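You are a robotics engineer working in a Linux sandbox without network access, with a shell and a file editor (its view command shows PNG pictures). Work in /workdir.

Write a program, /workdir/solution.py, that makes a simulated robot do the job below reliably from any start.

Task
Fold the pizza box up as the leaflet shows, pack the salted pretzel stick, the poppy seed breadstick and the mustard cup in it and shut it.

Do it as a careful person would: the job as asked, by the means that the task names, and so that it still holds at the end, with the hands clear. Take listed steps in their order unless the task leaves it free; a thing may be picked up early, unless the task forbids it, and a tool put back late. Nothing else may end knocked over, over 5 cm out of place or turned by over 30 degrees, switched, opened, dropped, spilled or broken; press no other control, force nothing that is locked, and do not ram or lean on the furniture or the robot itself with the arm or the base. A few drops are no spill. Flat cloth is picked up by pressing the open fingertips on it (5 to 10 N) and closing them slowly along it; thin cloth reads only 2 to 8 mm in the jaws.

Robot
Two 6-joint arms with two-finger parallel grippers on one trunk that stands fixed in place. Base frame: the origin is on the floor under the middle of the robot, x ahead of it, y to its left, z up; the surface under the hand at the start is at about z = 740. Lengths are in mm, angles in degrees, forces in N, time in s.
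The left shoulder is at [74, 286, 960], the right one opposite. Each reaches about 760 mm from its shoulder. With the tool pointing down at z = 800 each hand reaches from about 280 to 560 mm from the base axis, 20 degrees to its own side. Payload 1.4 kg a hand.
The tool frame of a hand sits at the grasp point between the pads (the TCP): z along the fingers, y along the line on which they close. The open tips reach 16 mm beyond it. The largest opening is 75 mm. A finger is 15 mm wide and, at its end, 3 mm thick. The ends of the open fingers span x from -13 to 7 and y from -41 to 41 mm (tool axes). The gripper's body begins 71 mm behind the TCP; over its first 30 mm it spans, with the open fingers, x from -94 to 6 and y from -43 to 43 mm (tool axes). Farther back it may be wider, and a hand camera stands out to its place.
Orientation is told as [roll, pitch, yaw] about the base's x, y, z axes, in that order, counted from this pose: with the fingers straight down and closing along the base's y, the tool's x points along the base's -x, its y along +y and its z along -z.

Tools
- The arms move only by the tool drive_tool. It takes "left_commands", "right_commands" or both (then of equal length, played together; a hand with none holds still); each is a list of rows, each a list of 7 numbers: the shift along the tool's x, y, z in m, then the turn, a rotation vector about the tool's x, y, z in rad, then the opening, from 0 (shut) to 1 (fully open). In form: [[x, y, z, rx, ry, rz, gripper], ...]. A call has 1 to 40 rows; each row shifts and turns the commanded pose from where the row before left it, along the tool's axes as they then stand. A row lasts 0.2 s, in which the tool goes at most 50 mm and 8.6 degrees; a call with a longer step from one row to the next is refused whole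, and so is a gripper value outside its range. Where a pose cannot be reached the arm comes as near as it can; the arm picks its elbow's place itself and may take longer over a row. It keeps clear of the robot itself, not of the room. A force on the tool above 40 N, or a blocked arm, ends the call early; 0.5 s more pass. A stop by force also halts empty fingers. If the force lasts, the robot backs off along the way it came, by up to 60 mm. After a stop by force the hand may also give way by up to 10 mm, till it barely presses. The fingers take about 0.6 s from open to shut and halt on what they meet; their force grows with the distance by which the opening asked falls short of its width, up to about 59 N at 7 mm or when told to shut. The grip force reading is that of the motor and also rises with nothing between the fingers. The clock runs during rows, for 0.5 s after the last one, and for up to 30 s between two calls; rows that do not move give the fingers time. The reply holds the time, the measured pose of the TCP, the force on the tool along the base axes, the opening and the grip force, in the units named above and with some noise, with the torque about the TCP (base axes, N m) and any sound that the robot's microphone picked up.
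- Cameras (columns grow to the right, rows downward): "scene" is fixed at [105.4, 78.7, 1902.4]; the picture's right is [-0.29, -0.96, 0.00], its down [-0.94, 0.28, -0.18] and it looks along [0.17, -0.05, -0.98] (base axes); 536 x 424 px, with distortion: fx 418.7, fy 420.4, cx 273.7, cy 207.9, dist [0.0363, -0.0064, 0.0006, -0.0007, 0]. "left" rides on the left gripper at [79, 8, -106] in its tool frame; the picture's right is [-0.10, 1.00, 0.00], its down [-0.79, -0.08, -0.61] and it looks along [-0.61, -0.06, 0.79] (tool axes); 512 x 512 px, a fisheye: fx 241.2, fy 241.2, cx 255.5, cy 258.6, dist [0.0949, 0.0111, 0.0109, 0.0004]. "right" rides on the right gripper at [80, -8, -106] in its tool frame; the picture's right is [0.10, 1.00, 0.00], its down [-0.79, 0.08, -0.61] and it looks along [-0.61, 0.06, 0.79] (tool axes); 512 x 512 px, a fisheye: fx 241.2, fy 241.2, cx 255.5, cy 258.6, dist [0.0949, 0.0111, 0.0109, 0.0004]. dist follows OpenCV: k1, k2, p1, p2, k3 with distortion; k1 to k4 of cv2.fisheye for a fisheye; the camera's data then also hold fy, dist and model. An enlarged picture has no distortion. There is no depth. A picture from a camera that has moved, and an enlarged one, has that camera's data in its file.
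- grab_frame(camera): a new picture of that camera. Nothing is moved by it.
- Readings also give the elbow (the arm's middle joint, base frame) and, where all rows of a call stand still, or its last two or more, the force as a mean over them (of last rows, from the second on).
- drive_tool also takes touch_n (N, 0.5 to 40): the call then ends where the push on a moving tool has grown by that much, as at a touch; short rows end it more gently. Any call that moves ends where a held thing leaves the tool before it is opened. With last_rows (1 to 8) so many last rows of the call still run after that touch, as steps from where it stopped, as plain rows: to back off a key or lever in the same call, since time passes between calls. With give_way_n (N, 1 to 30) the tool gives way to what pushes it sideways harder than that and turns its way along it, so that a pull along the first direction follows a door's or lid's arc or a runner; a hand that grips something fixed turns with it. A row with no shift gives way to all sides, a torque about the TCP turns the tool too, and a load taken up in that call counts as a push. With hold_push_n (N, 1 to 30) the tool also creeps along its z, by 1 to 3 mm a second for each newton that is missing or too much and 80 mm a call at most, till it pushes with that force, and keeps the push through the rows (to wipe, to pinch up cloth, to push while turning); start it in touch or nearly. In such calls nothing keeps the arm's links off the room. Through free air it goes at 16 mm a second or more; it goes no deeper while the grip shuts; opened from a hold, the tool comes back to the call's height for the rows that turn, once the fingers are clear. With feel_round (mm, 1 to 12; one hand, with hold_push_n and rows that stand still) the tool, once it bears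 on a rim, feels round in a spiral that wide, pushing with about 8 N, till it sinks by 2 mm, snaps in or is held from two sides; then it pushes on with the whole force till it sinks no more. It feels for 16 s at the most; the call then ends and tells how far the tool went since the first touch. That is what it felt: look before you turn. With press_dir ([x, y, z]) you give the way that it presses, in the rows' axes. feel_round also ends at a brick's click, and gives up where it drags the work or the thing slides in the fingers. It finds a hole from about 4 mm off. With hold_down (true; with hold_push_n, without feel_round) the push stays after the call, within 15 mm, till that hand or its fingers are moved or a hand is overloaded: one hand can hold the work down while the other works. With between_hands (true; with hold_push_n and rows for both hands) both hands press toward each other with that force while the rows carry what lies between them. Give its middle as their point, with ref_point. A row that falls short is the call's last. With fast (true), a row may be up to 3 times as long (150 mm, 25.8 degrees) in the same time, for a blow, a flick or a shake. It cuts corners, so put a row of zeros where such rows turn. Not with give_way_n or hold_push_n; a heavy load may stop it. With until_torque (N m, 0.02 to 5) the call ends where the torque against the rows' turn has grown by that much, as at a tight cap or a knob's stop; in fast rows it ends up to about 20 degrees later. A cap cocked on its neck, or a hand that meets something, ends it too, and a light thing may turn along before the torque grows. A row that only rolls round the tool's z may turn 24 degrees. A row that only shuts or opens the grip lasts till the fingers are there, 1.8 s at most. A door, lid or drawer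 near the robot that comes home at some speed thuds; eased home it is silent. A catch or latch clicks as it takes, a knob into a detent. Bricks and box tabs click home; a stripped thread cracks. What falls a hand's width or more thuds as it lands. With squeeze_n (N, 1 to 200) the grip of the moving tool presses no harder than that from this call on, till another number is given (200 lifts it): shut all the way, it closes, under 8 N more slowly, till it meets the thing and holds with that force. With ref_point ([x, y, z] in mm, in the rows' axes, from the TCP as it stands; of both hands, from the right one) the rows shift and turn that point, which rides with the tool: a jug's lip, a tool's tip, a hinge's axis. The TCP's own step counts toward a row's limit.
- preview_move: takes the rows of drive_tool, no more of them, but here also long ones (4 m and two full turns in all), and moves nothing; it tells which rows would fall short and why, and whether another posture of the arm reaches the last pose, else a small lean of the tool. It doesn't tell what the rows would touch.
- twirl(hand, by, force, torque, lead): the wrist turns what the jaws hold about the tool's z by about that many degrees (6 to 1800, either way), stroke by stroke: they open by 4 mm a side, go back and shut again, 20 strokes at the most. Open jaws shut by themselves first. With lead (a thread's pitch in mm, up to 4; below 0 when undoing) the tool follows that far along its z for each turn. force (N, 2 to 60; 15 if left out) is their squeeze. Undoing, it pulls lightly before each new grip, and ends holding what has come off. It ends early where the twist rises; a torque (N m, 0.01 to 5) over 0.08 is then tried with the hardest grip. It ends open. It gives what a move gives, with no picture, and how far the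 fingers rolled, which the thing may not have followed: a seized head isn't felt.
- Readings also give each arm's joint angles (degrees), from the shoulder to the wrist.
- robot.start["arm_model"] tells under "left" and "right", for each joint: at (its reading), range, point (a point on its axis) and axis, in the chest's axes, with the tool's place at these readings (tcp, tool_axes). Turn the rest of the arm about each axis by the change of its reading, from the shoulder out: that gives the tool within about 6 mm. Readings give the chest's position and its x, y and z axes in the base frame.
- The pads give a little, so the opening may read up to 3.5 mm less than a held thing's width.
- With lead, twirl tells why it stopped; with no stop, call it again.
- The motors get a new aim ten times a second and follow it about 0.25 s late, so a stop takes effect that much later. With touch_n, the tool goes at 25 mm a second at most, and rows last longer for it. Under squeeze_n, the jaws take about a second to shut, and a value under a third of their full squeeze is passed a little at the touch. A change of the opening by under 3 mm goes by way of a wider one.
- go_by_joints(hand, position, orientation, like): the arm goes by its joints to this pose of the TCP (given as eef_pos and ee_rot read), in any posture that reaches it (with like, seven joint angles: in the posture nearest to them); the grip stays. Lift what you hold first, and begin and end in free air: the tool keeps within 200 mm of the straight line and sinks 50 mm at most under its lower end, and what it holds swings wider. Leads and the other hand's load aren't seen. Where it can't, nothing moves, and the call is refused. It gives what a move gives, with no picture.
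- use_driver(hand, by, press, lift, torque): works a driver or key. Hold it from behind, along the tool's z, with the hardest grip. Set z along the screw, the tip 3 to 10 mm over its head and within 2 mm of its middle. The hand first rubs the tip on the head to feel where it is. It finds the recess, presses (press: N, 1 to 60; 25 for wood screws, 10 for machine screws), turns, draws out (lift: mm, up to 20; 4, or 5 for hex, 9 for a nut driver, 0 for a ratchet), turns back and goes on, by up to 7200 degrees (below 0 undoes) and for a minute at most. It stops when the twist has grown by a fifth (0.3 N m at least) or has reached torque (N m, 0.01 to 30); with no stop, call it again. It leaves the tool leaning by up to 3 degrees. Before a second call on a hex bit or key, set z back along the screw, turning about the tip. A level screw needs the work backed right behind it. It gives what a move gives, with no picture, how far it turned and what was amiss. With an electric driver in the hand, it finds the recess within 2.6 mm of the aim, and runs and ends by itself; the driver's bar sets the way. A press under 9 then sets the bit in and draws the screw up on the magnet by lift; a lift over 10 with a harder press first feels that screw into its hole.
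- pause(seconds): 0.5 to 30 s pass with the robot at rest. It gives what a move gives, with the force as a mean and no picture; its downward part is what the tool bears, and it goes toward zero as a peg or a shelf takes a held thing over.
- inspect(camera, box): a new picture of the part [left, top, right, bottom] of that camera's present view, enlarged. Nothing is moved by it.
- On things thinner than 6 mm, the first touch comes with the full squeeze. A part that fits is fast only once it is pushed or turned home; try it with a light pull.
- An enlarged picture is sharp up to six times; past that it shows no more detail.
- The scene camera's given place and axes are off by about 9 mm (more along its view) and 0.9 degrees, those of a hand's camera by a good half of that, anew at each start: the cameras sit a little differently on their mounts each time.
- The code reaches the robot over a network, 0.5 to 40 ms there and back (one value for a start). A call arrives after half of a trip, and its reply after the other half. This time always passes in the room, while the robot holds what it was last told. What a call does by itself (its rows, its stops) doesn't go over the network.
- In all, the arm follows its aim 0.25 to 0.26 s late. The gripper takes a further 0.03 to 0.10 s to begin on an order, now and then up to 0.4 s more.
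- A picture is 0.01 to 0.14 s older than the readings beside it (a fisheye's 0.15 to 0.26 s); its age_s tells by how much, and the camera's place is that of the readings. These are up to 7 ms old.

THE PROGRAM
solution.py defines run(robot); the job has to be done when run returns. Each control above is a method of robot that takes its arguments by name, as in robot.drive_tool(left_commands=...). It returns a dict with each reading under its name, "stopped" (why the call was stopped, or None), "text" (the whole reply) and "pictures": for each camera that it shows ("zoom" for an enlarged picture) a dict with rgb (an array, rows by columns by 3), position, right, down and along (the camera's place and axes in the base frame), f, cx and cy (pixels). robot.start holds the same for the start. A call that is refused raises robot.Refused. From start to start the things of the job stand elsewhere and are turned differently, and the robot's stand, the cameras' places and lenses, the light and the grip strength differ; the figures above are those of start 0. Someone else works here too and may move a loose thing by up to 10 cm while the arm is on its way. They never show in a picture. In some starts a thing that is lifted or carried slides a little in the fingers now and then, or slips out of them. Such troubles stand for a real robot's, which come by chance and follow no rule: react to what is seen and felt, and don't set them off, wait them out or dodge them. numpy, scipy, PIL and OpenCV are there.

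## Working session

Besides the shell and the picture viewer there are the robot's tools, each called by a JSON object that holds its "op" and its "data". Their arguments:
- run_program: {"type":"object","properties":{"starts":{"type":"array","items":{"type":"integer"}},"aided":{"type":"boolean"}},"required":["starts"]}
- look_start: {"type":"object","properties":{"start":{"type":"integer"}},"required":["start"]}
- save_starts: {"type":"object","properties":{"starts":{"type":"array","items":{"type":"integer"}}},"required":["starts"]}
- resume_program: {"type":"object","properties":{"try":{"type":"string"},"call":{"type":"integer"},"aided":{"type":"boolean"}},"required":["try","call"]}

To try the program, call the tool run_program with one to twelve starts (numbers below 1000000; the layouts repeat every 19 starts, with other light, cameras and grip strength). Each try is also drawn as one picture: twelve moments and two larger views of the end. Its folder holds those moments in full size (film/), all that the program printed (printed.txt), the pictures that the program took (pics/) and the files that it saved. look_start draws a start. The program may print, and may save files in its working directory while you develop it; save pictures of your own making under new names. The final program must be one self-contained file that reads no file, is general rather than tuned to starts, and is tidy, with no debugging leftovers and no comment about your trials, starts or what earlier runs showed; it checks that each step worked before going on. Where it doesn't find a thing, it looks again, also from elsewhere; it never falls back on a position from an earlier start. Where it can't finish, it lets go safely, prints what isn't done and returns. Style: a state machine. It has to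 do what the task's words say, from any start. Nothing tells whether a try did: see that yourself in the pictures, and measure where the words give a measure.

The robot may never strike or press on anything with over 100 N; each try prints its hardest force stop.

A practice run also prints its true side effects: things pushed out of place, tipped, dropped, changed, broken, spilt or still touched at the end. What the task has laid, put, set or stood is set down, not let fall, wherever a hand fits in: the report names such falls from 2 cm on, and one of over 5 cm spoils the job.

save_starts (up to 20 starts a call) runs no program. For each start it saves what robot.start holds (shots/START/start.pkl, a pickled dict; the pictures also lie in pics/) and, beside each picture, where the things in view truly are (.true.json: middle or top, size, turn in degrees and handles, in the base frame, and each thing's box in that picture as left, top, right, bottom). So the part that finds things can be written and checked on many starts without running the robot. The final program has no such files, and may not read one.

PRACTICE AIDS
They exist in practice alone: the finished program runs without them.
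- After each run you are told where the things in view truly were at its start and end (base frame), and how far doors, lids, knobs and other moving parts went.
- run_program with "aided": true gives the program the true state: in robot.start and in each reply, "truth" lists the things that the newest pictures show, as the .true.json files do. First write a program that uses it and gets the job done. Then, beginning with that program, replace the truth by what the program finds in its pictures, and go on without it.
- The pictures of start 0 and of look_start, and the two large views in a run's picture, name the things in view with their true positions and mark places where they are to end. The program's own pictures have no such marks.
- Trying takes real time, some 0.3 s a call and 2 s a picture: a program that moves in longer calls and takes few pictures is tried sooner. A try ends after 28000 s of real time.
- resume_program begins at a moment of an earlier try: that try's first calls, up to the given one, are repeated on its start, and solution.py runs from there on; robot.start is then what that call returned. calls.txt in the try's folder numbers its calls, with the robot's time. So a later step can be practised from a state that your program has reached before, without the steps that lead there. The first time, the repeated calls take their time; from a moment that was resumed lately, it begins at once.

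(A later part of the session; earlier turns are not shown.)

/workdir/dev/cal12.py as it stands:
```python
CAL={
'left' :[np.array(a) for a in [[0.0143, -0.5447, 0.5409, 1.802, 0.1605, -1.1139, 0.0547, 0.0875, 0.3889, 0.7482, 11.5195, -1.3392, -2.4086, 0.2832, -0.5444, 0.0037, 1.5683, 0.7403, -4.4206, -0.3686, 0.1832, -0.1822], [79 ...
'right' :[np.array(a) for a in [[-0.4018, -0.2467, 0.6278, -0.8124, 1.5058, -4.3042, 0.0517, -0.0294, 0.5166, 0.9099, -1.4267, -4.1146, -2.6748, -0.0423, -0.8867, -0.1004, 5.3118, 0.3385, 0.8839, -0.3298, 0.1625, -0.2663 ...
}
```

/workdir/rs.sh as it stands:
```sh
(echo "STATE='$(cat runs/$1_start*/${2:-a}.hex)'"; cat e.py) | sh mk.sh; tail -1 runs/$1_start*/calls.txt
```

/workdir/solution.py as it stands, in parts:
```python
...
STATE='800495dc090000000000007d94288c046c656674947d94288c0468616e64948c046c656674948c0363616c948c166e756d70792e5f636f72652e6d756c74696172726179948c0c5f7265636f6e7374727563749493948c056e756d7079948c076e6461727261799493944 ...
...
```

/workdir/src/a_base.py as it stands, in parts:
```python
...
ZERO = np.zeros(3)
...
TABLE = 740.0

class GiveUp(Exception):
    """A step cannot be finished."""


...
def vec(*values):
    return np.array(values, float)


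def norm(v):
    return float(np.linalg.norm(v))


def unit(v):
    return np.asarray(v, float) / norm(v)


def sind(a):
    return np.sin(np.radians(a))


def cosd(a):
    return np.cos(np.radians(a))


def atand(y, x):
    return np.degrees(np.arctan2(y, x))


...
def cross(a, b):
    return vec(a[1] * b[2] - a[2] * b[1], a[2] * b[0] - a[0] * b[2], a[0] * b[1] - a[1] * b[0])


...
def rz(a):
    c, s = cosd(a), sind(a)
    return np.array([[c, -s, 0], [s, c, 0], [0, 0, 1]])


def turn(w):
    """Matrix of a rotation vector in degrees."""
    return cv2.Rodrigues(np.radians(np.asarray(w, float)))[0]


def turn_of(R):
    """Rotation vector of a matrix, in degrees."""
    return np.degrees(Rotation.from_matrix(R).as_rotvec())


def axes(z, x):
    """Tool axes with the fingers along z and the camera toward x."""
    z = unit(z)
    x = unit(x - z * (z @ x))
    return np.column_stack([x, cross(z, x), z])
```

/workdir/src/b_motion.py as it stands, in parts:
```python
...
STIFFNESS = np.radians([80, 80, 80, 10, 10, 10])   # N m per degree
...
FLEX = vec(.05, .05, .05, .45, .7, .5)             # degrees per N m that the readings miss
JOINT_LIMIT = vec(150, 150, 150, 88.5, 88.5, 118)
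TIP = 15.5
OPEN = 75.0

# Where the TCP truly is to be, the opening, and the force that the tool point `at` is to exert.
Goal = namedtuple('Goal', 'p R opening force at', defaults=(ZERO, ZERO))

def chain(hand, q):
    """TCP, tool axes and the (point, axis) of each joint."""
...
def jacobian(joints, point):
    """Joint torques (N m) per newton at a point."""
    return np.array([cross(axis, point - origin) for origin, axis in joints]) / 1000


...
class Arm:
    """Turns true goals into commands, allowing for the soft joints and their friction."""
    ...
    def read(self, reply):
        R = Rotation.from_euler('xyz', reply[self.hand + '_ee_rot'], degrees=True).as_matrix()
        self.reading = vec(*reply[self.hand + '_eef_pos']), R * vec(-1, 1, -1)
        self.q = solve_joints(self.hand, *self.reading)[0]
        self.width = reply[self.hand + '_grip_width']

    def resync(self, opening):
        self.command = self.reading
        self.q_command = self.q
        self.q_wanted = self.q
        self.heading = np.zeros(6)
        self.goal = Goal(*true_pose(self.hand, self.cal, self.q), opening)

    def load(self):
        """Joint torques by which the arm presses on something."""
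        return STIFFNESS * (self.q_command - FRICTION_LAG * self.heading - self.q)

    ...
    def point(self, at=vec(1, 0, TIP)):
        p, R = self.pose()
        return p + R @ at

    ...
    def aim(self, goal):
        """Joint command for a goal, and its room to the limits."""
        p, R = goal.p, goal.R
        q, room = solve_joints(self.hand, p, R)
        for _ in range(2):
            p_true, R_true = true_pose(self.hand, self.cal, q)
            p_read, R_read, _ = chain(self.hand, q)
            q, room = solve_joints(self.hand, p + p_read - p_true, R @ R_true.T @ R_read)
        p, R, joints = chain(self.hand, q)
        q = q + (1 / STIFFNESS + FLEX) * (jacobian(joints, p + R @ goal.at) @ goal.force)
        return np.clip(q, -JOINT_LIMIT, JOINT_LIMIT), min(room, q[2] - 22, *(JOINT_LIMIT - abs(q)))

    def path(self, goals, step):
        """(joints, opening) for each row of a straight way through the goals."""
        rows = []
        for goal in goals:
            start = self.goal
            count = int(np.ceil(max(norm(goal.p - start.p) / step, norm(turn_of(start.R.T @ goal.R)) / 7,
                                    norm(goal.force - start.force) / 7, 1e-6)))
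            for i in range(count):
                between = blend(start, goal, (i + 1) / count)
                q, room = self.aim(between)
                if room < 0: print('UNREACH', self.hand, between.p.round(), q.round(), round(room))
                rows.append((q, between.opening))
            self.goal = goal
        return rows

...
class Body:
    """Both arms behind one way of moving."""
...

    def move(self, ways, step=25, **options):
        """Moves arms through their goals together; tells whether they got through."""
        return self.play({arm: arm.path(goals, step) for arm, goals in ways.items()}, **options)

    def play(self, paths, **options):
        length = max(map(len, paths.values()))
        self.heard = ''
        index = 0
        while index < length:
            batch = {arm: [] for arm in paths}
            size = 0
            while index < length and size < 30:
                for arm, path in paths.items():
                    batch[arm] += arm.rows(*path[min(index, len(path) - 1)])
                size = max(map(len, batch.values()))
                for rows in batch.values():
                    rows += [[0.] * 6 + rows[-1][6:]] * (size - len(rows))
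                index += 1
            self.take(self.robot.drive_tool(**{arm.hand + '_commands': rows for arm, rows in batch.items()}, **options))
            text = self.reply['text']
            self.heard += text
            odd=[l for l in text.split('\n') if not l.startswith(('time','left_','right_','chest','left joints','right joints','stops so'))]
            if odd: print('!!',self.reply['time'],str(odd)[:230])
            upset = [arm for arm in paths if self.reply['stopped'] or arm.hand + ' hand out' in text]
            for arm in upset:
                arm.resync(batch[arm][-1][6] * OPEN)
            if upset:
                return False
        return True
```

```bash
cd /workdir
python3 - <<'E'
s=open('src/b_motion.py').read()
s=s.replace("""# Where the TCP truly is to be, the opening, and the force that the tool point `at` is to exert.
Goal = namedtuple('Goal', 'p R opening force at', defaults=(ZERO, ZERO))""","""# Where the TCP truly is to be, the opening, the force that the tool point `at` is to exert,
# and how many mm a row may cover on the way there.
Goal = namedtuple('Goal', 'p R opening force at step', defaults=(ZERO, ZERO, 30))""")
s=s.replace("def path(self, goals, step):","def path(self, goals):").replace("start.p) / step,","start.p) / goal.step,").replace("def move(self, ways, step=25, **options)","def move(self, ways, **options)").replace("arm.path(goals, step)","arm.path(goals)")
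open('src/b_motion.py','w').write(s)
E
cat > src/c_box.py <<'E'
# ---------------------------------------------------------------- the blank

def mirrored(polygon):
    return [(-u, v) for u, v in polygon][::-1]


def symmetric(half):
    return half + mirrored(half)


# Box frame: u across the blank and away from the robot, v toward the lid, z up from the table.
Panel = namedtuple('Panel', 'parent pivot out outline')
SIDE = [(96.5, -99.5), (148, -99.5), (148, 99.5), (96.5, 99.5)]
FRONT_EAR = [(99.5, -159), (135, -159), (146, -138), (146, -98.2), (99.5, -98.2)]
BACK_EAR = [(100.5, 98.2), (146, 98.2), (146, 137), (136, 157), (100.5, 157)]
WING = [(92.2, 158.5), (101, 161), (110, 166.5), (119, 176), (126.5, 187), (136, 206), (136, 323), (92.2, 340)]
PANELS = {
    'base': Panel(None, ZERO, Y, symmetric([(96.5, -101.5), (96.5, 101.5)])),
    'far side': Panel('base', 96.5 * X, X, SIDE),
    'near side': Panel('base', -96.5 * X, -X, mirrored(SIDE)),
    'far front ear': Panel('far side', -98.2 * Y, -Y, FRONT_EAR),
    'near front ear': Panel('near side', -98.2 * Y, -Y, mirrored(FRONT_EAR)),
    'far back ear': Panel('far side', 98.2 * Y, Y, BACK_EAR),
    'near back ear': Panel('near side', 98.2 * Y, Y, mirrored(BACK_EAR)),
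    'front wall': Panel('base', -101.5 * Y, -Y, symmetric([(98, -152.7), (98, -101.5)])),
    'wall top': Panel('front wall', -152.7 * Y, -Y, symmetric([(94.5, -159.6), (94.5, -152.7)])),
    'inner wall': Panel('wall top', -159.6 * Y, -Y,
                        symmetric([(36, -210), (39, -213), (68, -213), (71, -210), (91, -210), (94, -159.6)])),
    'back wall': Panel('base', 101.5 * Y, Y, symmetric([(97, 101.5), (97, 152.5)])),
    'lid': Panel('back wall', 152.5 * Y, Y, symmetric([(92.2, 152.5), (92.2, 345.5)])),
    'far wing': Panel('lid', 92.2 * X, X, WING),
    'near wing': Panel('lid', -92.2 * X, -X, mirrored(WING)),
    'flap': Panel('lid', 345.5 * Y, Y, symmetric([(88, 345.5), (75.5, 390)])),
}


class Box:
    """Pose of the blank on the table and the angle of each crease."""

    def __init__(self, x, y, yaw, angles=None):
        self.x, self.y, self.yaw = x, y, yaw
        self.angles = dict(angles or dict.fromkeys(PANELS, 0.0))
        self.origin = vec(x, y, TABLE)
        self.axes = rz(yaw) * vec(np.sign(cosd(yaw)), 1, 1)

    def folded(self, angles):
        return Box(self.x, self.y, self.yaw, {**self.angles, **angles})

    def frame(self, name):
        """Rotation and shift that take a panel from the flat blank to its place in the box frame."""
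        if name is None:
            return np.eye(3), 1.5 * Z
        panel = PANELS[name]
        R, t = self.frame(panel.parent)
        fold = turn(cross(panel.out, Z) * self.angles[name])
        return R @ fold, t + R @ (panel.pivot - fold @ panel.pivot)

    def hinge(self, name, along=0.0):
        """A point of a crease, the way to the panel's free edge, and the way in which it folds."""
        panel = PANELS[name]
        R, t = self.frame(name)
        return R @ (panel.pivot + along * abs(cross(panel.out, Z))) + t, R @ panel.out, R[:, 2]

    def world(self, point):
        return self.origin + np.asarray(point) @ self.axes.T

    def local(self, point):
        return (point - self.origin) @ self.axes

    def goal(self, point, fingers, camera, width, pad=None, depth=0.0, force=ZERO, opening=None, step=30):
        """Goal that puts a fingertip at a point; pad picks the finger on that side, depth a place up its pad."""
        R = axes(self.axes @ fingers, self.axes @ camera)
        at = vec(1, 0 if pad is None else np.sign(R[:, 1] @ self.axes @ pad) * width / 2, TIP - depth)
        return Goal(self.world(point) - R @ at, R, width if opening is None else opening, self.axes @ force, at, step)


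E
cat > dev/exp.py <<'E'
import pickle
np.set_printoptions(precision=1,suppress=True,linewidth=200)
NAMES={'side':'side','front ear':'front ear','back ear':'back ear','lid wing':'wing'}
class Exp(Body):
    def __init__(s,robot,state=None):
        Body.__init__(s,robot); s.truth={}; s.calls=0
        for h,a in s.arms.items(): a.cal=CAL[h][0]; a.resync(a.width)
        s.L,s.R=s.arms['left'],s.arms['right']
        if state:
            d=pickle.loads(bytes.fromhex(state)); s.truth=d.pop('truth',{})
            for h,d in d.items(): s.arms[h].__dict__.update(d); s.arms[h].goal=Goal(*d['goal'])
        s.note(robot.start); s.see()
    def dump(s,name):
        open(name+'.hex','w').write(pickle.dumps({'truth':s.truth,**{h:{**a.__dict__,'goal':tuple(a.goal)} for h,a in s.arms.items()}}).hex()); print('DUMP',name,'t',s.reply['time'])
    def take(s,r): Body.take(s,r); s.note(r)
    def wait(s,t): s.take(s.robot.pause(seconds=t))
    def note(s,r):
        s.fresh={x['name'].replace('pizza box ',''):x for x in r.get('truth',[])}; s.truth.update(s.fresh)
    def angles(s,only=None):
        b=s.truth['pizza box']; N={'left side':'ls','right side':'rs','front wall':'fw','wall top':'top','inner wall':'in','back wall':'bw','lid':'lid','lid flap':'flap'}
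        new={N.get(k) or ''.join(x[0] for x in k.split()):round(v['now']) for k,v in sorted(s.fresh.items()) if 'now' in v}; old=s.__dict__.setdefault('old',{})
        t=' '.join(['|%d %d %d %d %d'%(*b['centre'],b['yaw'],b['tilt'])]+['%s=%d'%(k,v) for k,v in new.items() if abs(v-old.get(k,0))>1.5]); old.update({k:v for k,v in new.items() if abs(v-old.get(k,0))>1.5}); return t
    def look(s,cam='scene'):
        r=s.robot.grab_frame(camera=cam); s.note(r)
        if cam=='scene': s.sc=r['pictures'][cam]
    def zoom(s,P=(0,0,0),half=170):
        if not hasattr(s,'sc'): s.look()
        c=s.sc; d=s.box.world(vec(*P))-c['position']; z=d@c['along']; x=c['cx']+c['f']*(d@c['right'])/z; y=c['cy']+c['f']*(d@c['down'])/z; w=half*c['f']/z
        s.note(s.robot.inspect(camera='scene',box=[int(max(0,x-w)),int(max(0,y-w*.79)),int(min(535,x+w)),int(min(423,y+w*.79))]))
    def see(s):
        PV={'left side':(-96.5,0),'right side':(96.5,0),'back wall':(0,101.5),'front wall':(0,-101.5)}
        a=[(0,0)];b=[s.truth['pizza box']['centre'][:2]]
        for k,v in s.fresh.items():
            if k in PV: a.append(PV[k]); b.append(v['pivot'][:2])
        a=np.array(a)@[1,1j];b=np.array(b)@[1,1j]; z=((b-b.mean())*np.conj(a-a.mean())).sum()+1e4*np.exp(1j*np.radians(s.truth['pizza box']['yaw'])); z/=abs(z); o=b.mean()-z*a.mean()
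        ang={k.replace('left','near').replace('right','far').replace('lid ',''):v['now'] for k,v in s.truth.items() if 'now' in v}
        s.box=Box(o.real,o.imag,np.degrees(np.angle(z))).folded(ang); return s.box
    def show(s,tag,a):
        at=a.goal.at*vec(1,0,0)+vec(0,np.sign(a.goal.at[1])*a.width/2,TIP)
        print(tag,s.box.local(a.point(at)),'F',a.push(a.goal.at)@s.box.axes,a.width,s.angles())
E
cat > mk.sh <<'E'
cat src/a_base.py src/b_motion.py src/c_box.py dev/cal12.py dev/exp.py dev/prims.py - > solution.py
E
cat > dev/prims.py <<'E'
def pinch(G,arm,name,along,length,camera,lean,top=36,press=20,squeeze=14):
    box=G.box; hinge,out,_=box.folded({name:0}).hinge(name,along); pin=hinge-out*(70.5-length)+1.5*Z
    def pose(tilt,width,force=ZERO,lift=0,**k): return box.goal(pin+lift*Z,-Z*cosd(tilt)+out*sind(tilt)-camera*lean,camera,width,-out,force=force,**k)
    G.move({arm:[pose(-3,75,lift=70),pose(-3,75,lift=7,step=20),pose(-3,75,step=2),pose(-3,75,-Z*press)]}); G.show('press',arm)
    push=-Z*press-out*.3*press
    G.move({arm:[pose(-3,70.5,push,opening=0,step=1.2)]*3},squeeze_n=squeeze); G.show('shut',arm)
    way=[]
    for a in np.linspace(4,top,6):
        x,z=arm.width-length+length*cosd(a),length*sind(a)-3; way.append(pose(atand(z,x),np.hypot(x,z),push,opening=0))
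    G.move({arm:way+way[-1:]*10}); G.show('tilt',arm)
    G.move({arm:[pose(atand(z,x),75),pose(atand(z,x),75,lift=10),pose(0,75,lift=45)]},squeeze_n=200); G.show('rel',arm); G.see()
def hold(G,arm,point,fingers,camera=-X,force=18,width=0):
    def g(lift,**k): return G.box.goal(vec(*point,3+lift),fingers,camera,width,**k)
    G.move({arm:[g(75),g(7,step=20),g(0,step=2),g(0,force=-Z*force)]}); G.show('hold',arm)
def release(G,arm,lift=75):
    g=arm.goal._replace(p=arm.pose()[0],step=20)
    G.move({arm:[g._replace(force=ZERO),g._replace(force=ZERO,p=g.p+lift*Z)]})
def sweep(G,arm,name,along,length,camera,lean):
    box=G.box; hinge,out,_=box.folded({name:0}).hinge(name,along); start=box.angles[name]; depth=length*sind(start)-2
    def pose(a,back=0,lift=0,fc=0,fl=0,r=length,**k):
        _,d,m=box.folded({name:a}).hinge(name,along); tilt=np.interp(a,(50,100),(-15,0))
        return box.goal(hinge+d*r-m*1.5+out*back+lift*Z,-Z*cosd(tilt)+out*sind(tilt)-camera*lean,camera,60,out,np.interp(a,(90,115),(depth,0)),force=m*fl-d*fc,**k)
    G.move({arm:[pose(start,6,35),pose(start,6,6,step=12),pose(start,6,step=3),pose(start,fc=3,step=3)]}); G.show('hook',arm)
    G.move({arm:[pose(a,fc=np.interp(a,(40,80),(3,0)),fl=1.3) for a in np.arange(start+6,90,7)]}); G.show('up',arm)
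    G.move({arm:[pose(a,fl=np.interp(a,(90,135),(2,4.5)),r=np.interp(a,(90,115),(length,length-12))) for a in np.linspace(95,135,6)]}); G.show('over',arm)
    G.wait(7)
    G.move({arm:[pose(a,r=length-8) for a in (130,115,100,85,70)]+[pose(70,lift=40)]}); G.show('rel',arm); G.see()
def ear(G,arm,name,fingers,camera):
    box=G.box; s=1 if 'far' in name else -1
    def pose(a,off=7,lift=0,fl=0,**k):
        h,d,m=box.folded({name:a}).hinge(name,s*131)
        return box.goal(h+d*38-m*off+lift*Z,fingers,camera,0,force=m*fl,**k)
    G.move({arm:[pose(0,20,45),pose(0,20,step=15)]+[pose(a,fl=1) for a in np.linspace(0,135,10)]}); G.show('over',arm)
    G.wait(7)
    G.move({arm:[pose(a) for a in (125,105,85)]+[pose(70,lift=45)]}); G.show('rel',arm); G.see()
E
cat > e.py <<'E'
def run(robot):
    G=Exp(robot,STATE); G.look(); G.see(); R=G.R; L=G.L
    release(G,L); hold(G,L,(0,70),vec(.15,-.5,-1)); G.look('right')
    pinch(G,R,'far side',-50,51.5,-Y,.3)
    sweep(G,R,'far side',-50,51.5,-Y,.45)
    G.dump('a')
    ear(G,R,'far front ear',vec(.1,.2,-1),-X)
    ear(G,R,'near front ear',vec(.1,.2,-1),-X)
    G.look(); G.dump('b')
E
sh rs.sh 027
```

```text
96 324.5 s drive_tool
```

{"op": "resume_program", "data": {"try": "027_start12", "call": 96, "aided": true}}

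```text
start 12: the program ran to its end; ended at 386 s after 20 calls; force stops 0; side effects: snack box is still touched; picture: runs/028_start12/film.png
truly, at the start (base frame, mm): pizza box middle [417.0, -61.0, 741.0], turned 6.0 degrees; salted pretzel stick middle [316.0, -386.0, 766.0], turned 55.0 degrees; pizza box inside top [417.0, -59.0, 743.0], turned 6.0 degrees; poppy seed breadstick middle [372.0, -429.0, 766.0], turned 50.0 degrees; mustard cup middle [230.0, 421.0, 755.0], turned 170.0 degrees; pizza box left front ear middle [309.0, -200.0, 741.0], turned to -0.0 degrees (shut 90.0, open 0.0); pizza box inner wall middle [436.0, -245.0, 741.0], turned to 0.0 degrees (shut 90.0, open 0.0); pizza box wall top middle [433.0, -217.0, 741.0], turned to -0.0 degrees (shut 90.0, open 0.0); pizza box front wall middle [430.0, -188.0, 741.0], turned to -0.0 degrees (shut 90.0, open 0.0); white serving board middle [344.0, -408.0, 746.0], turned -37.0 degrees; pizza box lid flap middle [381.0, 304.0, 741.0], turned to 0.0 degrees (shut 90.0, open 0.0); pizza box left side middle [296.0, -73.0, 741.0], turned to 0.0 degrees (shut 90.0, open 0.0); pizza box left lid wing middle [281.0, 179.0, 741.0], turned to 0.0 degrees (shut 90.0, open 0.0); pizza box right front ear middle [551.0, -176.0, 741.0], turned to -0.0 degrees (shut 90.0, open 0.0); pizza box lid middle [393.0, 187.0, 741.0], turned to 0.0 degrees (shut 90.0, open 0.0); pizza box left back ear middle [283.0, 53.0, 741.0], turned to 0.0 degrees (shut 90.0, open 0.0)
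truly, at the end (base frame, mm): pizza box middle [376.0, -44.0, 741.0], turned -4.0 degrees; salted pretzel stick middle [316.0, -386.0, 766.0], turned 55.0 degrees; pizza box inside top [376.0, -42.0, 743.0], turned -4.0 degrees; poppy seed breadstick middle [372.0, -429.0, 766.0], turned 50.0 degrees; mustard cup middle [230.0, 421.0, 755.0], turned 170.0 degrees; pizza box back wall middle [385.0, 83.0, 741.0], turned to 0.0 degrees (shut 90.0, open 0.0); pizza box left front ear middle [292.0, -143.0, 774.0], turned to 76.8 degrees (shut 90.0, open 0.0); pizza box left back ear middle [282.0, 90.0, 766.0], turned to -1.0 degrees (shut 90.0, open 0.0); pizza box left side middle [273.0, -36.0, 766.0], turned to 74.7 degrees (shut 90.0, open 0.0); pizza box front wall middle [366.0, -171.0, 742.0], turned to 0.0 degrees (shut 90.0, open 0.0); pizza box wall top middle [364.0, -200.0, 742.0], turned to 0.0 degrees (shut 90.0, open 0.0); pizza box right back ear middle [507.0, 73.0, 745.0], turned to 0.7 degrees (shut 90.0, open 0.0); pizza box inner wall middle [361.0, -228.0, 742.0], turned to -0.0 degrees (shut 90.0, open 0.0); pizza box right side middle [497.0, -53.0, 745.0], turned to 8.0 degrees (shut 90.0, open 0.0); pizza box lid middle [395.0, 205.0, 741.0], turned to -0.0 degrees (shut 90.0, open 0.0); pizza box left lid wing middle [283.0, 217.0, 742.0], turned to 0.1 degrees (shut 90.0, open 0.0)
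truly, parts that move: pizza box left front ear turns from 90 (shut) to 0 (open) degrees: -0 at the start, -1 to 131.7 on the way, 76.8 at the end; pizza box inner wall turns from 90 (shut) to 0 (open) degrees: 0 at the start, -0.1 to 0 on the way, -0 at the end; pizza box wall top turns from 90 (shut) to 0 (open) degrees: -0 at the start, -0.1 to -0 on the way, 0 at the end; pizza box front wall turns from 90 (shut) to 0 (open) degrees: -0 at the start, -0 to 0.1 on the way, 0 at the end; pizza box lid flap turns from 90 (shut) to 0 (open) degrees: 0 at the start, 0 to 0 on the way, 0 at the end; pizza box left side turns from 90 (shut) to 0 (open) degrees: 0 at the start, 0 to 81 on the way, 74.7 at the end; pizza box left lid wing turns from 90 (shut) to 0 (open) degrees: 0 at the start, 0 to 0.1 on the way, 0.1 at the end; pizza box right front ear turns from 90 (shut) to 0 (open) degrees: -0 at the start, -0.4 to 0.2 on the way, -0.4 at the end
hold [-3.  70.7  4.1] F [  0.1  -0.2 -19. ] 0.0 |378 -45 741 -3 0 ls=81
press [ 76.6 -50.4   5.1] F [ -0.   -0.5 -19.4] 74.9 |378 -45 741 -3 0
shut [ 75.7 -47.6   4.3] F [ -6.   -1.  -19.3] 69.3 |378 -45 741 -3 0
!! 338.3 ['stopped in row 16 (right hand): the arm was blocked (hand on something outside); the commanded pose is now the measured one']
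tilt [107.4 -48.   17.5] F [0. 0. 0.] 60.0 |378 -45 741 -4 0 rs=15
rel [ 66.1 -51.7  42.2] F [1.4 0.1 1.1] 75.0 |378 -45 741 -4 0
hook [129.4 -45.4   6.1] F [-0.8  0.3 -3.1] 60.0 |377 -45 741 -4 0 rs=0
up [ 81.9 -47.6  33.4] F [1.3 0.1 0.2] 60.0 |376 -44 741 -4 0 rs=8
over [ 17.2 -63.9   9.4] F [ 1.5  0.  -0.8] 60.0 |376 -44 741 -4 0
rel [106.5 -45.8  73.2] F [ 1.3  0.2 -0.1] 60.0 |376 -44 741 -4 0
DUMP a t 357.0
over [114.5 -73.   29.5] F [ 1.4 -0.2  1.1] 0.0 |376 -44 741 -4 0
rel [ 119.2 -118.3   78. ] F [1.2 0.2 0.3] 0.0 |376 -44 741 -4 0
over [-85.3 -85.5  41.9] F [ 1.   3.  -5.5] 0.0 |376 -44 741 -4 0 lfe=132 ls=75
rel [ -75.1 -118.    88.9] F [ 1.3  1.1 -4.9] 0.0 |376 -44 741 -4 0 lfe=77
DUMP b t 386.0
```

View /workdir/runs/028_start12/film.png

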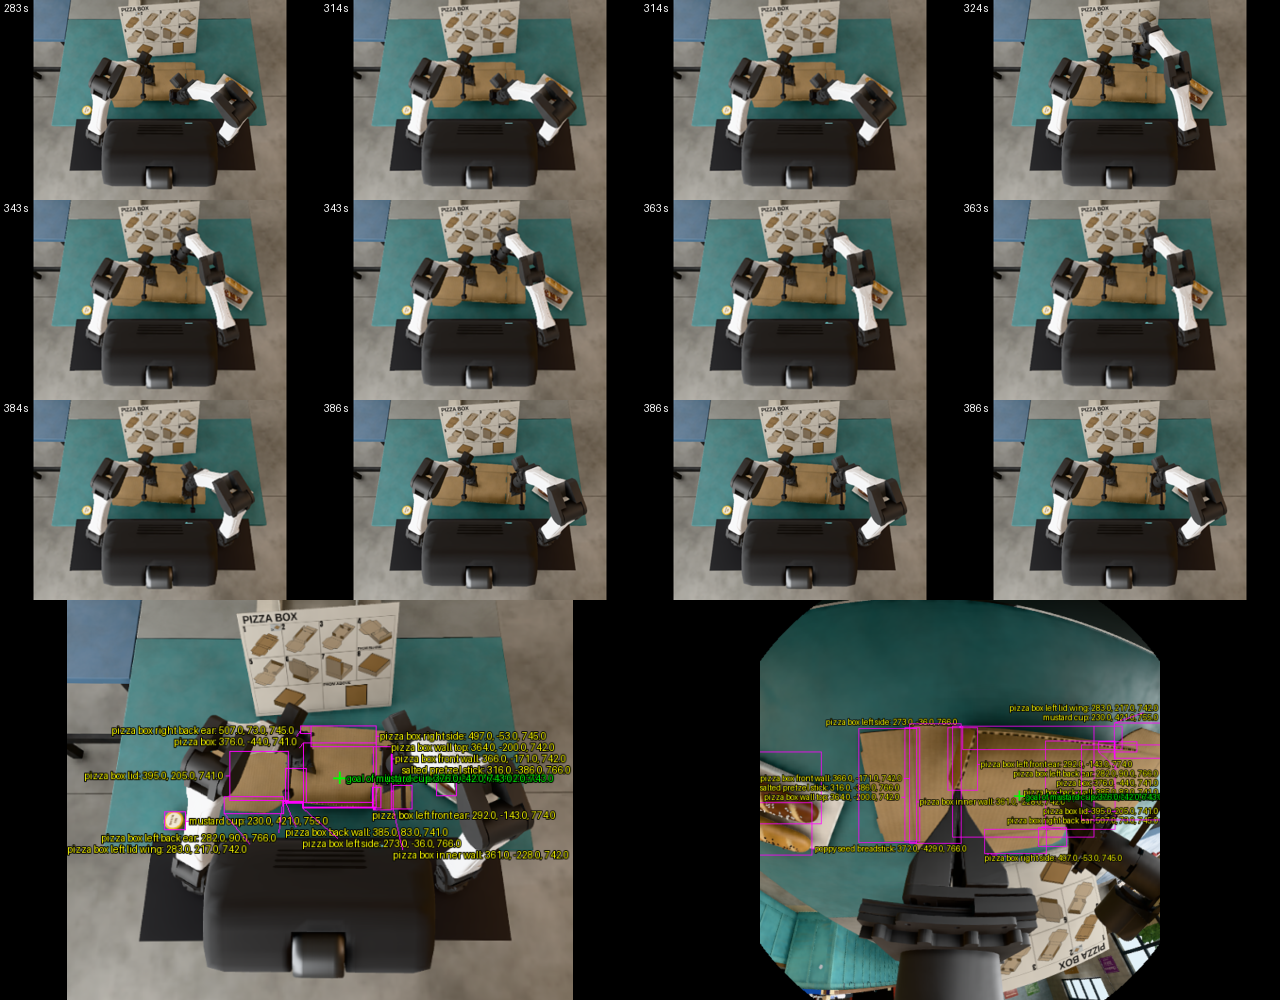

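```bash
cd /workdir && python3 - <<'E'
s=open('dev/prims.py').read()
s=s.replace("way+way[-1:]*10}); G.show('tilt',arm)","way}); G.show('tilt',arm); G.wait(2); G.show('held',arm)").replace("top=36","top=33")
open('dev/prims.py','w').write(s)
E
cat >> e.py <<'E'
    p,Rm=R.command; e=Rotation.from_matrix(Rm*vec(-1,1,-1)).as_euler('xyz',degrees=True)
    for d in (0,5):
        r=robot.go_by_joints(hand='right',position=(p+d).tolist(),orientation=e.tolist()); print(p+d,e,r['time'],r['right_eef_pos'],r['right_ee_rot'],r['left_ft_force'],r['text'][-100:])
E
sh rs.sh 027
```

```text
96 324.5 s drive_tool
```

{"op": "resume_program", "data": {"try": "027_start12", "call": 96, "aided": true}}

```text
start 12: the program ran to its end; ended at 388 s after 23 calls; force stops 0; side effects: snack box is still touched; picture: runs/029_start12/film.png
truly, at the start (base frame, mm): pizza box middle [417.0, -61.0, 741.0], turned 6.0 degrees; salted pretzel stick middle [316.0, -386.0, 766.0], turned 55.0 degrees; pizza box inside top [417.0, -59.0, 743.0], turned 6.0 degrees; poppy seed breadstick middle [372.0, -429.0, 766.0], turned 50.0 degrees; mustard cup middle [230.0, 421.0, 755.0], turned 170.0 degrees; pizza box left front ear middle [309.0, -200.0, 741.0], turned to -0.0 degrees (shut 90.0, open 0.0); pizza box inner wall middle [436.0, -245.0, 741.0], turned to 0.0 degrees (shut 90.0, open 0.0); pizza box wall top middle [433.0, -217.0, 741.0], turned to -0.0 degrees (shut 90.0, open 0.0); pizza box front wall middle [430.0, -188.0, 741.0], turned to -0.0 degrees (shut 90.0, open 0.0); white serving board middle [344.0, -408.0, 746.0], turned -37.0 degrees; pizza box lid flap middle [381.0, 304.0, 741.0], turned to 0.0 degrees (shut 90.0, open 0.0); pizza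 box left side middle [296.0, -73.0, 741.0], turned to 0.0 degrees (shut 90.0, open 0.0); pizza box left lid wing middle [281.0, 179.0, 741.0], turned to 0.0 degrees (shut 90.0, open 0.0); pizza box right front ear middle [551.0, -176.0, 741.0], turned to -0.0 degrees (shut 90.0, open 0.0); pizza box lid middle [393.0, 187.0, 741.0], turned to 0.0 degrees (shut 90.0, open 0.0); pizza box left back ear middle [283.0, 53.0, 741.0], turned to 0.0 degrees (shut 90.0, open 0.0)
truly, at the end (base frame, mm): pizza box middle [377.0, -44.0, 741.0], turned -4.0 degrees; salted pretzel stick middle [316.0, -386.0, 766.0], turned 55.0 degrees; pizza box inside top [377.0, -42.0, 743.0], turned -4.0 degrees; poppy seed breadstick middle [372.0, -429.0, 766.0], turned 50.0 degrees; mustard cup middle [230.0, 421.0, 755.0], turned 170.0 degrees; pizza box back wall middle [386.0, 83.0, 741.0], turned to 0.0 degrees (shut 90.0, open 0.0); pizza box left front ear middle [294.0, -143.0, 774.0], turned to 77.1 degrees (shut 90.0, open 0.0); pizza box left back ear middle [282.0, 90.0, 766.0], turned to -1.0 degrees (shut 90.0, open 0.0); pizza box left side middle [274.0, -37.0, 766.0], turned to 74.5 degrees (shut 90.0, open 0.0); pizza box front wall middle [368.0, -171.0, 742.0], turned to -0.0 degrees (shut 90.0, open 0.0); pizza box wall top middle [366.0, -200.0, 742.0], turned to 0.1 degrees (shut 90.0, open 0.0); pizza box right back ear middle [507.0, 74.0, 745.0], turned to 0.7 degrees (shut 90.0, open 0.0); pizza box inner wall middle [364.0, -228.0, 742.0], turned to -0.0 degrees (shut 90.0, open 0.0); pizza box right side middle [499.0, -52.0, 745.0], turned to 7.6 degrees (shut 90.0, open 0.0); pizza box lid middle [394.0, 205.0, 741.0], turned to -0.0 degrees (shut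 90.0, open 0.0); pizza box left lid wing middle [283.0, 216.0, 742.0], turned to 0.1 degrees (shut 90.0, open 0.0)
truly, parts that move: pizza box left front ear turns from 90 (shut) to 0 (open) degrees: -0 at the start, -1 to 132.9 on the way, 77.1 at the end; pizza box inner wall turns from 90 (shut) to 0 (open) degrees: 0 at the start, -0.1 to 0 on the way, -0 at the end; pizza box wall top turns from 90 (shut) to 0 (open) degrees: -0 at the start, -0.1 to 0.1 on the way, 0.1 at the end; pizza box front wall turns from 90 (shut) to 0 (open) degrees: -0 at the start, -0 to 0.1 on the way, -0 at the end; pizza box lid flap turns from 90 (shut) to 0 (open) degrees: 0 at the start, 0 to 0 on the way, 0 at the end; pizza box left side turns from 90 (shut) to 0 (open) degrees: 0 at the start, 0 to 80.9 on the way, 74.5 at the end; pizza box left lid wing turns from 90 (shut) to 0 (open) degrees: 0 at the start, 0 to 0.1 on the way, 0.1 at the end; pizza box right front ear turns from 90 (shut) to 0 (open) degrees: -0 at the start, -0.4 to 0.1 on the way, -0.4 at the end
hold [-3.8 69.5  4.1] F [  0.2   0.3 -18.4] 0.0 |378 -45 741 -3 0 ls=81
press [ 76.4 -50.3   5.1] F [  0.1  -0.5 -19.6] 74.7 |378 -45 741 -3 0
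shut [ 75.1 -48.6   4.2] F [ -6.   -0.9 -19.2] 69.5 |378 -45 741 -3 0
!! 336.2 ['stopped in row 6 (right hand): the arm was blocked (hand on something outside); the commanded pose is now the measured one']
tilt [107.6 -48.6  16.8] F [0. 0. 0.] 61.9 |379 -45 741 -3 0 rs=11
held [ 97.1 -48.8  12.4] F [ 2.   0.1 -0.8] 23.9 |379 -45 741 -3 0
rel [ 67.2 -51.6  42.1] F [1.2 0.  1.1] 75.0 |378 -45 741 -3 0
hook [125.5 -45.9   6.4] F [-0.4  0.1 -2.8] 60.2 |378 -44 741 -4 0 rs=1
up [ 79.4 -50.3  34.9] F [ 0.8 -0.   1.3] 60.2 |377 -44 741 -4 0 rs=8
over [ 17.9 -64.    8.9] F [ 1.4  0.1 -0.8] 60.2 |377 -44 741 -4 0
rel [107.  -47.5  76.2] F [ 1.3  0.3 -0.2] 60.2 |377 -44 741 -4 0
DUMP a t 357.8
over [115.8 -72.   29.5] F [ 1.3 -0.3  1.1] 0.0 |377 -44 741 -4 0
rel [ 118.8 -117.    77.8] F [ 1.2 -0.2  0.7] 0.0 |377 -44 741 -4 0
over [-85.8 -86.   40.9] F [ 1.   2.8 -4.6] 0.0 |377 -44 741 -4 0 lfe=133 ls=75
rel [ -75.2 -117.3   87.9] F [ 1.3  0.6 -3.5] 0.0 |377 -44 741 -4 0 lfe=77
DUMP b t 386.8
[ 302.3 -159.9  844.4] [10.1 -6.4 -0.3] 387.6 [302.5, -158.9, 843.9] [10.1, -6.2, -0.2] [-0.8, 1.0, 1.1] n: [0.0, 0.0, 960.0]
chest axes: [[1.0, 0.0, 0.0], [0.0, 1.0, 0.0], [0.0, 0.0, 1.0]]
stops so far: 1
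[ 307.3 -154.9  849.4] [10.1 -6.4 -0.3] 388.3 [307.4, -155.6, 849.8] [10.3, -6.5, -0.2] [0.1, 1.1, 2.2] n: [0.0, 0.0, 960.0]
chest axes: [[1.0, 0.0, 0.0], [0.0, 1.0, 0.0], [0.0, 0.0, 1.0]]
stops so far: 1
```

```bash
cd /workdir
cat > /tmp/t.py <<'E'
st=pickle.load(open('shots/12/start.pkl','rb')); arm=Arm('right',st)
def dev(box,name,along,lean,tilt,press=20,lat=6):
    hinge,out,_=box.hinge(name,along); pin=hinge-out*19+1.5*Z; camera=-Y
    g=box.goal(pin,-Z*cosd(tilt)+out*sind(tilt)-camera*lean,camera,68,-out,force=-Z*press-out*lat)
    q=arm.aim(g)[0]; q0=arm.aim(g._replace(force=ZERO))[0]; p,R,_=chain('right',q)
    print(name,lean,tilt,q-q0,round(norm(p-g.p)),round(norm(turn_of(R.T@g.R))))
for t in (17,27): dev(Box(417,-61,6),'near side',0,0,t)
for l in (.3,.1):
  for t in (0,12,18,22): dev(Box(378,-45,-3),'far side',-50,l,t)
g=Box(378,-45,-3).goal(vec(0,70,3),vec(.15,-.5,-1),-X,0,force=-Z*18); a=Arm('left',st); q=a.aim(g)[0]; print(q-a.aim(g._replace(force=ZERO))[0],norm(chain('left',q)[0]-g.p))
E
cat src/a_base.py src/b_motion.py src/c_box.py dev/cal12.py dev/exp.py /tmp/t.py | python3 -
```

```text
near side 0 17 [ -0.9   4.4   0.8 -15.1  -1.7   3.2] 63 11
near side 0 27 [ -0.9   4.4   0.5 -19.5  -3.4   4. ] 86 16
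far side 0.3 0 [ 1.   7.3  4.7  6.6  0.3 -0.5] 111 19
far side 0.3 12 [ 1.   7.3  5.3 12.5  2.9 -1.7] 141 26
far side 0.3 18 [ 1.   7.3  5.5 15.2  4.2 -2.3] 155 29
far side 0.3 22 [ 1.   7.3  5.6 16.8  5.  -2.7] 164 30
far side 0.1 0 [ 1.   7.3  4.4  3.4  4.3 -1.3] 100 16
far side 0.1 12 [ 1.   7.3  4.9  8.9  6.8 -2.4] 125 22
far side 0.1 18 [ 1.   7.3  5.1 11.3  8.  -3. ] 138 25
far side 0.1 22 [ 1.   7.2  5.2 12.8  8.8 -3.3] 146 27
[ 0.   5.4  3.   4.8  9.1 -2.3] 87.51038525773741
```

```bash
cd /workdir && python3 - <<'E'
s=open('src/b_motion.py').read()
s=s.replace("""        q = q + (1 / STIFFNESS + FLEX) * (jacobian(joints, p + R @ goal.at) @ goal.force)
""","""        J = jacobian(joints, p + R @ goal.at)
        lead = (1 / STIFFNESS + FLEX) * (J @ goal.force)
        q = q + lead * min(1, MAX_LEAD / (norm(J.T @ np.radians(lead)) * 1000 + 1e-6))
""").replace("TIP = 15.5","MAX_LEAD = 100                                     # mm by which a command may lie beyond the tool\nTIP = 15.5")
s=s.replace("""            upset = [arm for arm in paths if self.reply['stopped'] or arm.hand + ' hand out' in text]
            for arm in upset:
                arm.resync(batch[arm][-1][6] * OPEN)
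            if upset:
                return False
        return True
""","""            if self.reply['stopped'] or 'hand out' in text:
                raise Upset(self.reply['stopped'] or 'a pose was out of reach')
""")
open('src/b_motion.py','w').write(s)
s=open('src/a_base.py').read()
s=s.replace('''class GiveUp''','''class Upset(Exception):
    """A move did not run as planned."""


class GiveUp''')
open('src/a_base.py','w').write(s)
s=open('dev/prims.py').read()
s=s.replace("top=33,press=20,squeeze=14","top=28,press=18,squeeze=13").replace("push=-Z*press-out*.3*press","push=-Z*press-out*1.5").replace("np.linspace(4,top,6)","np.linspace(4,top,5)").replace("G.wait(2)","G.wait(4)")
s=s.replace("way.append(pose(atand(z,x),np.hypot(x,z),push,opening=0))","way.append(pose(atand(z,x),np.hypot(x,z),push+out*2.5*a/top,opening=0))").replace("G.show('press',arm)","").replace("G.show('hold',arm)","")
s+='''
def drag(G,arm,shift):
    box=G.box
    def g(p,**k): return box.goal(p+3*Z,-Z,-X,60,**k)
    F=-Z*8+unit(shift)*3.7
    G.move({arm:[g(70*Z),g(7*Z,step=20),g(ZERO,step=2),g(ZERO,force=-Z*8),g(ZERO,force=F),g(shift,force=F,step=8),g(shift,force=F),g(shift,force=-Z*8)]}); G.show('drag',arm)
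    release(G,arm); G.see()
'''
open('dev/prims.py','w').write(s)
E
cat > e.py <<'E'
def run(robot):
    G=Exp(robot); R=G.R; L=G.L
    drag(G,R,vec(-35,10,0)); G.look('right')
    hold(G,L,(0,70),vec(.15,-.5,-1))
    pinch(G,R,'near side',-50,51.5,-Y,.25)
    sweep(G,R,'near side',-50,51.5,-Y,.25); G.look('right')
    pinch(G,R,'far side',-50,51.5,-Y,.25)
    sweep(G,R,'far side',-50,51.5,-Y,.5)
    G.dump('a')
    ear(G,R,'far front ear',vec(.1,.2,-1),-X)
    ear(G,R,'near front ear',vec(.1,.2,-1),-X)
    G.look(); G.dump('b')
E
sh mk.sh < e.py
```

```text
(no output)
```

{"op": "run_program", "data": {"starts": [12], "aided": true}}

```text
start 12: the program crashed; ended at 96 s after 29 calls; force stops 0; side effects: snack box is still touched; snack box left front ear is still touched; picture: runs/030_start12/film.png
truly, at the start (base frame, mm): pizza box middle [417.0, -61.0, 741.0], turned 6.0 degrees; salted pretzel stick middle [316.0, -386.0, 766.0], turned 55.0 degrees; pizza box inside top [417.0, -59.0, 743.0], turned 6.0 degrees; poppy seed breadstick middle [372.0, -429.0, 766.0], turned 50.0 degrees; mustard cup middle [230.0, 421.0, 755.0], turned 170.0 degrees; pizza box left front ear middle [309.0, -200.0, 741.0], turned to -0.0 degrees (shut 90.0, open 0.0); pizza box inner wall middle [436.0, -245.0, 741.0], turned to 0.0 degrees (shut 90.0, open 0.0); pizza box wall top middle [433.0, -217.0, 741.0], turned to -0.0 degrees (shut 90.0, open 0.0); pizza box front wall middle [430.0, -188.0, 741.0], turned to -0.0 degrees (shut 90.0, open 0.0); white serving board middle [344.0, -408.0, 746.0], turned -37.0 degrees; pizza box lid flap middle [381.0, 304.0, 741.0], turned to 0.0 degrees (shut 90.0, open 0.0); pizza box left side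 middle [296.0, -73.0, 741.0], turned to 0.0 degrees (shut 90.0, open 0.0); pizza box left lid wing middle [281.0, 179.0, 741.0], turned to 0.0 degrees (shut 90.0, open 0.0); pizza box right front ear middle [551.0, -176.0, 741.0], turned to -0.0 degrees (shut 90.0, open 0.0); pizza box lid middle [393.0, 187.0, 741.0], turned to 0.0 degrees (shut 90.0, open 0.0); pizza box left back ear middle [283.0, 53.0, 741.0], turned to 0.0 degrees (shut 90.0, open 0.0)
truly, at the end (base frame, mm): pizza box middle [393.0, -58.0, 741.0], turned 4.0 degrees; salted pretzel stick middle [316.0, -386.0, 766.0], turned 55.0 degrees; pizza box inside top [393.0, -56.0, 743.0], turned 4.0 degrees; poppy seed breadstick middle [372.0, -429.0, 766.0], turned 50.0 degrees; mustard cup middle [230.0, 421.0, 755.0], turned 170.0 degrees; pizza box left front ear middle [281.0, -194.0, 741.0], turned to -0.0 degrees (shut 90.0, open 0.0); pizza box back wall middle [384.0, 69.0, 741.0], turned to 0.1 degrees (shut 90.0, open 0.0); pizza box left back ear middle [262.0, 59.0, 742.0], turned to 0.1 degrees (shut 90.0, open 0.0); pizza box right back ear middle [505.0, 78.0, 742.0], turned to 0.2 degrees (shut 90.0, open 0.0); pizza box front wall middle [403.0, -185.0, 742.0], turned to 0.0 degrees (shut 90.0, open 0.0); pizza box wall top middle [405.0, -214.0, 742.0], turned to -0.0 degrees (shut 90.0, open 0.0); pizza box left side middle [272.0, -67.0, 741.0], turned to 0.0 degrees (shut 90.0, open 0.0); pizza box inner wall middle [407.0, -242.0, 742.0], turned to -0.0 degrees (shut 90.0, open 0.0); pizza box right side middle [515.0, -49.0, 742.0], turned to 0.0 degrees (shut 90.0, open 0.0); pizza box lid middle [375.0, 191.0, 742.0], turned to -0.1 degrees (shut 90.0, open 0.0); pizza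 box left lid wing middle [262.0, 186.0, 742.0], turned to 0.0 degrees (shut 90.0, open 0.0)
truly, parts that move: pizza box left front ear turns from 90 (shut) to 0 (open) degrees: -0 at the start, -0 to -0 on the way, -0 at the end; pizza box inner wall turns from 90 (shut) to 0 (open) degrees: 0 at the start, 0 to 0 on the way, -0 at the end; pizza box wall top turns from 90 (shut) to 0 (open) degrees: -0 at the start, -0 to -0 on the way, -0 at the end; pizza box front wall turns from 90 (shut) to 0 (open) degrees: -0 at the start, -0 to -0 on the way, 0 at the end; pizza box lid flap turns from 90 (shut) to 0 (open) degrees: 0 at the start, 0 to 0 on the way, 0 at the end; pizza box left side turns from 90 (shut) to 0 (open) degrees: 0 at the start, 0 to 5.7 on the way, 0 at the end; pizza box left lid wing turns from 90 (shut) to 0 (open) degrees: 0 at the start, 0 to 0 on the way, 0 at the end; pizza box right front ear turns from 90 (shut) to 0 (open) degrees: -0 at the start, -0 to -0 on the way, -0 at the end
526. -105.  789.] [18. 79. 22. 88. 28. 79.] -7
UNREACH right [ 526. -105.  779.] [18. 80. 22. 87. 28. 79.] -7
UNREACH right [ 526. -105.  769.] [18. 81. 22. 86. 28. 79.] -7
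UNREACH right [ 526. -105.  766.] [18. 81. 22. 85. 28. 79.] -6
UNREACH right [ 526. -105.  763.] [18. 82. 22. 85. 28. 79.] -6
UNREACH right [ 524. -106.  763.] [19. 82. 22. 87. 29. 79.] -6
UNREACH right [ 522. -106.  763.] [19. 82. 22. 88. 29. 78.] -5
UNREACH right [ 520. -106.  763.] [19. 82. 22. 88. 29. 78.] -4
hook [126.6 -52.5   5.8] F [-1.3  0.  -1. ] 59.9 |393 -58 741 4 0
UNREACH right [ 520. -106.  769.] [19. 81. 22. 88. 29. 78.] -5
UNREACH right [ 519. -106.  775.] [19. 81. 22. 88. 29. 78.] -4
UNREACH right [ 518. -106.  781.] [19. 80. 22. 88. 29. 78.] -4
UNREACH right [ 515. -106.  787.] [19. 80. 23. 88. 29. 78.] -4
UNREACH right [ 512. -106.  792.] [19. 79. 23. 88. 29. 78.] -4
UNREACH right [ 509. -107.  797.] [19. 79. 23. 88. 29. 78.] -5
UNREACH right [ 504. -107.  802.] [19. 78. 23. 88. 29. 78.] -5
up [ 92.3 -50.1  51.5] F [ 0.2 -0.1 -0.1] 59.9 |393 -58 741 4 0
over [ 25.2 -59.2  10.8] F [ 0.2  0.  -0.2] 59.9 |393 -58 741 4 0
rel [114.7 -50.6  92.5] F [ 0.3  0.1 -0.5] 59.9 |393 -58 741 4 0
DUMP a t 77.7
over [128.5 -70.3  31.1] F [ 0.3 -0.2 -0.1] 0.0 |393 -58 741 4 0
rel [ 133.1 -118.5   81.7] F [ 0.6  0.5 -2.1] 0.0 |393 -58 741 4 0
!! 95.5 ["right hand out of reach, approached as far as the arm can: row 12 (row 12: the arm would meet the robot's body; short by 12.0 mm and 0.0 degrees)"]
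Traceback (most recent call last):
  File "solution.py", line 461, in run
    ear(G,R,'near front ear',vec(.1,.2,-1),-X)
    ~~~^^^^^^^^^^^^^^^^^^^^^^^^^^^^^^^^^^^^^^^
  File "solution.py", line 441, in ear
    G.move({arm:[pose(0,20,45),pose(0,20,step=15)]+[pose(a,fl=1) for a in np.linspace(0,135,10)]}); G.show('over',arm)
    ~~~~~~^^^^^^^^^^^^^^^^^^^^^^^^^^^^^^^^^^^^^^^^^^^^^^^^^^^^^^^^^^^^^^^^^^^^^^^^^^^^^^^^^^^^^^^^
  File "solution.py", line 264, in move
    return self.play({arm: arm.path(goals) for arm, goals in ways.items()}, **options)
           ~~~~~~~~~^^^^^^^^^^^^^^^^^^^^^^^^^^^^^^^^^^^^^^^^^^^^^^^^^^^^^^^^^^^^^^^^^^
  File "solution.py", line 286, in play
    raise Upset(self.reply['stopped'] or 'a pose was out of reach')
<run_path>.Upset: a pose was out of reach
```

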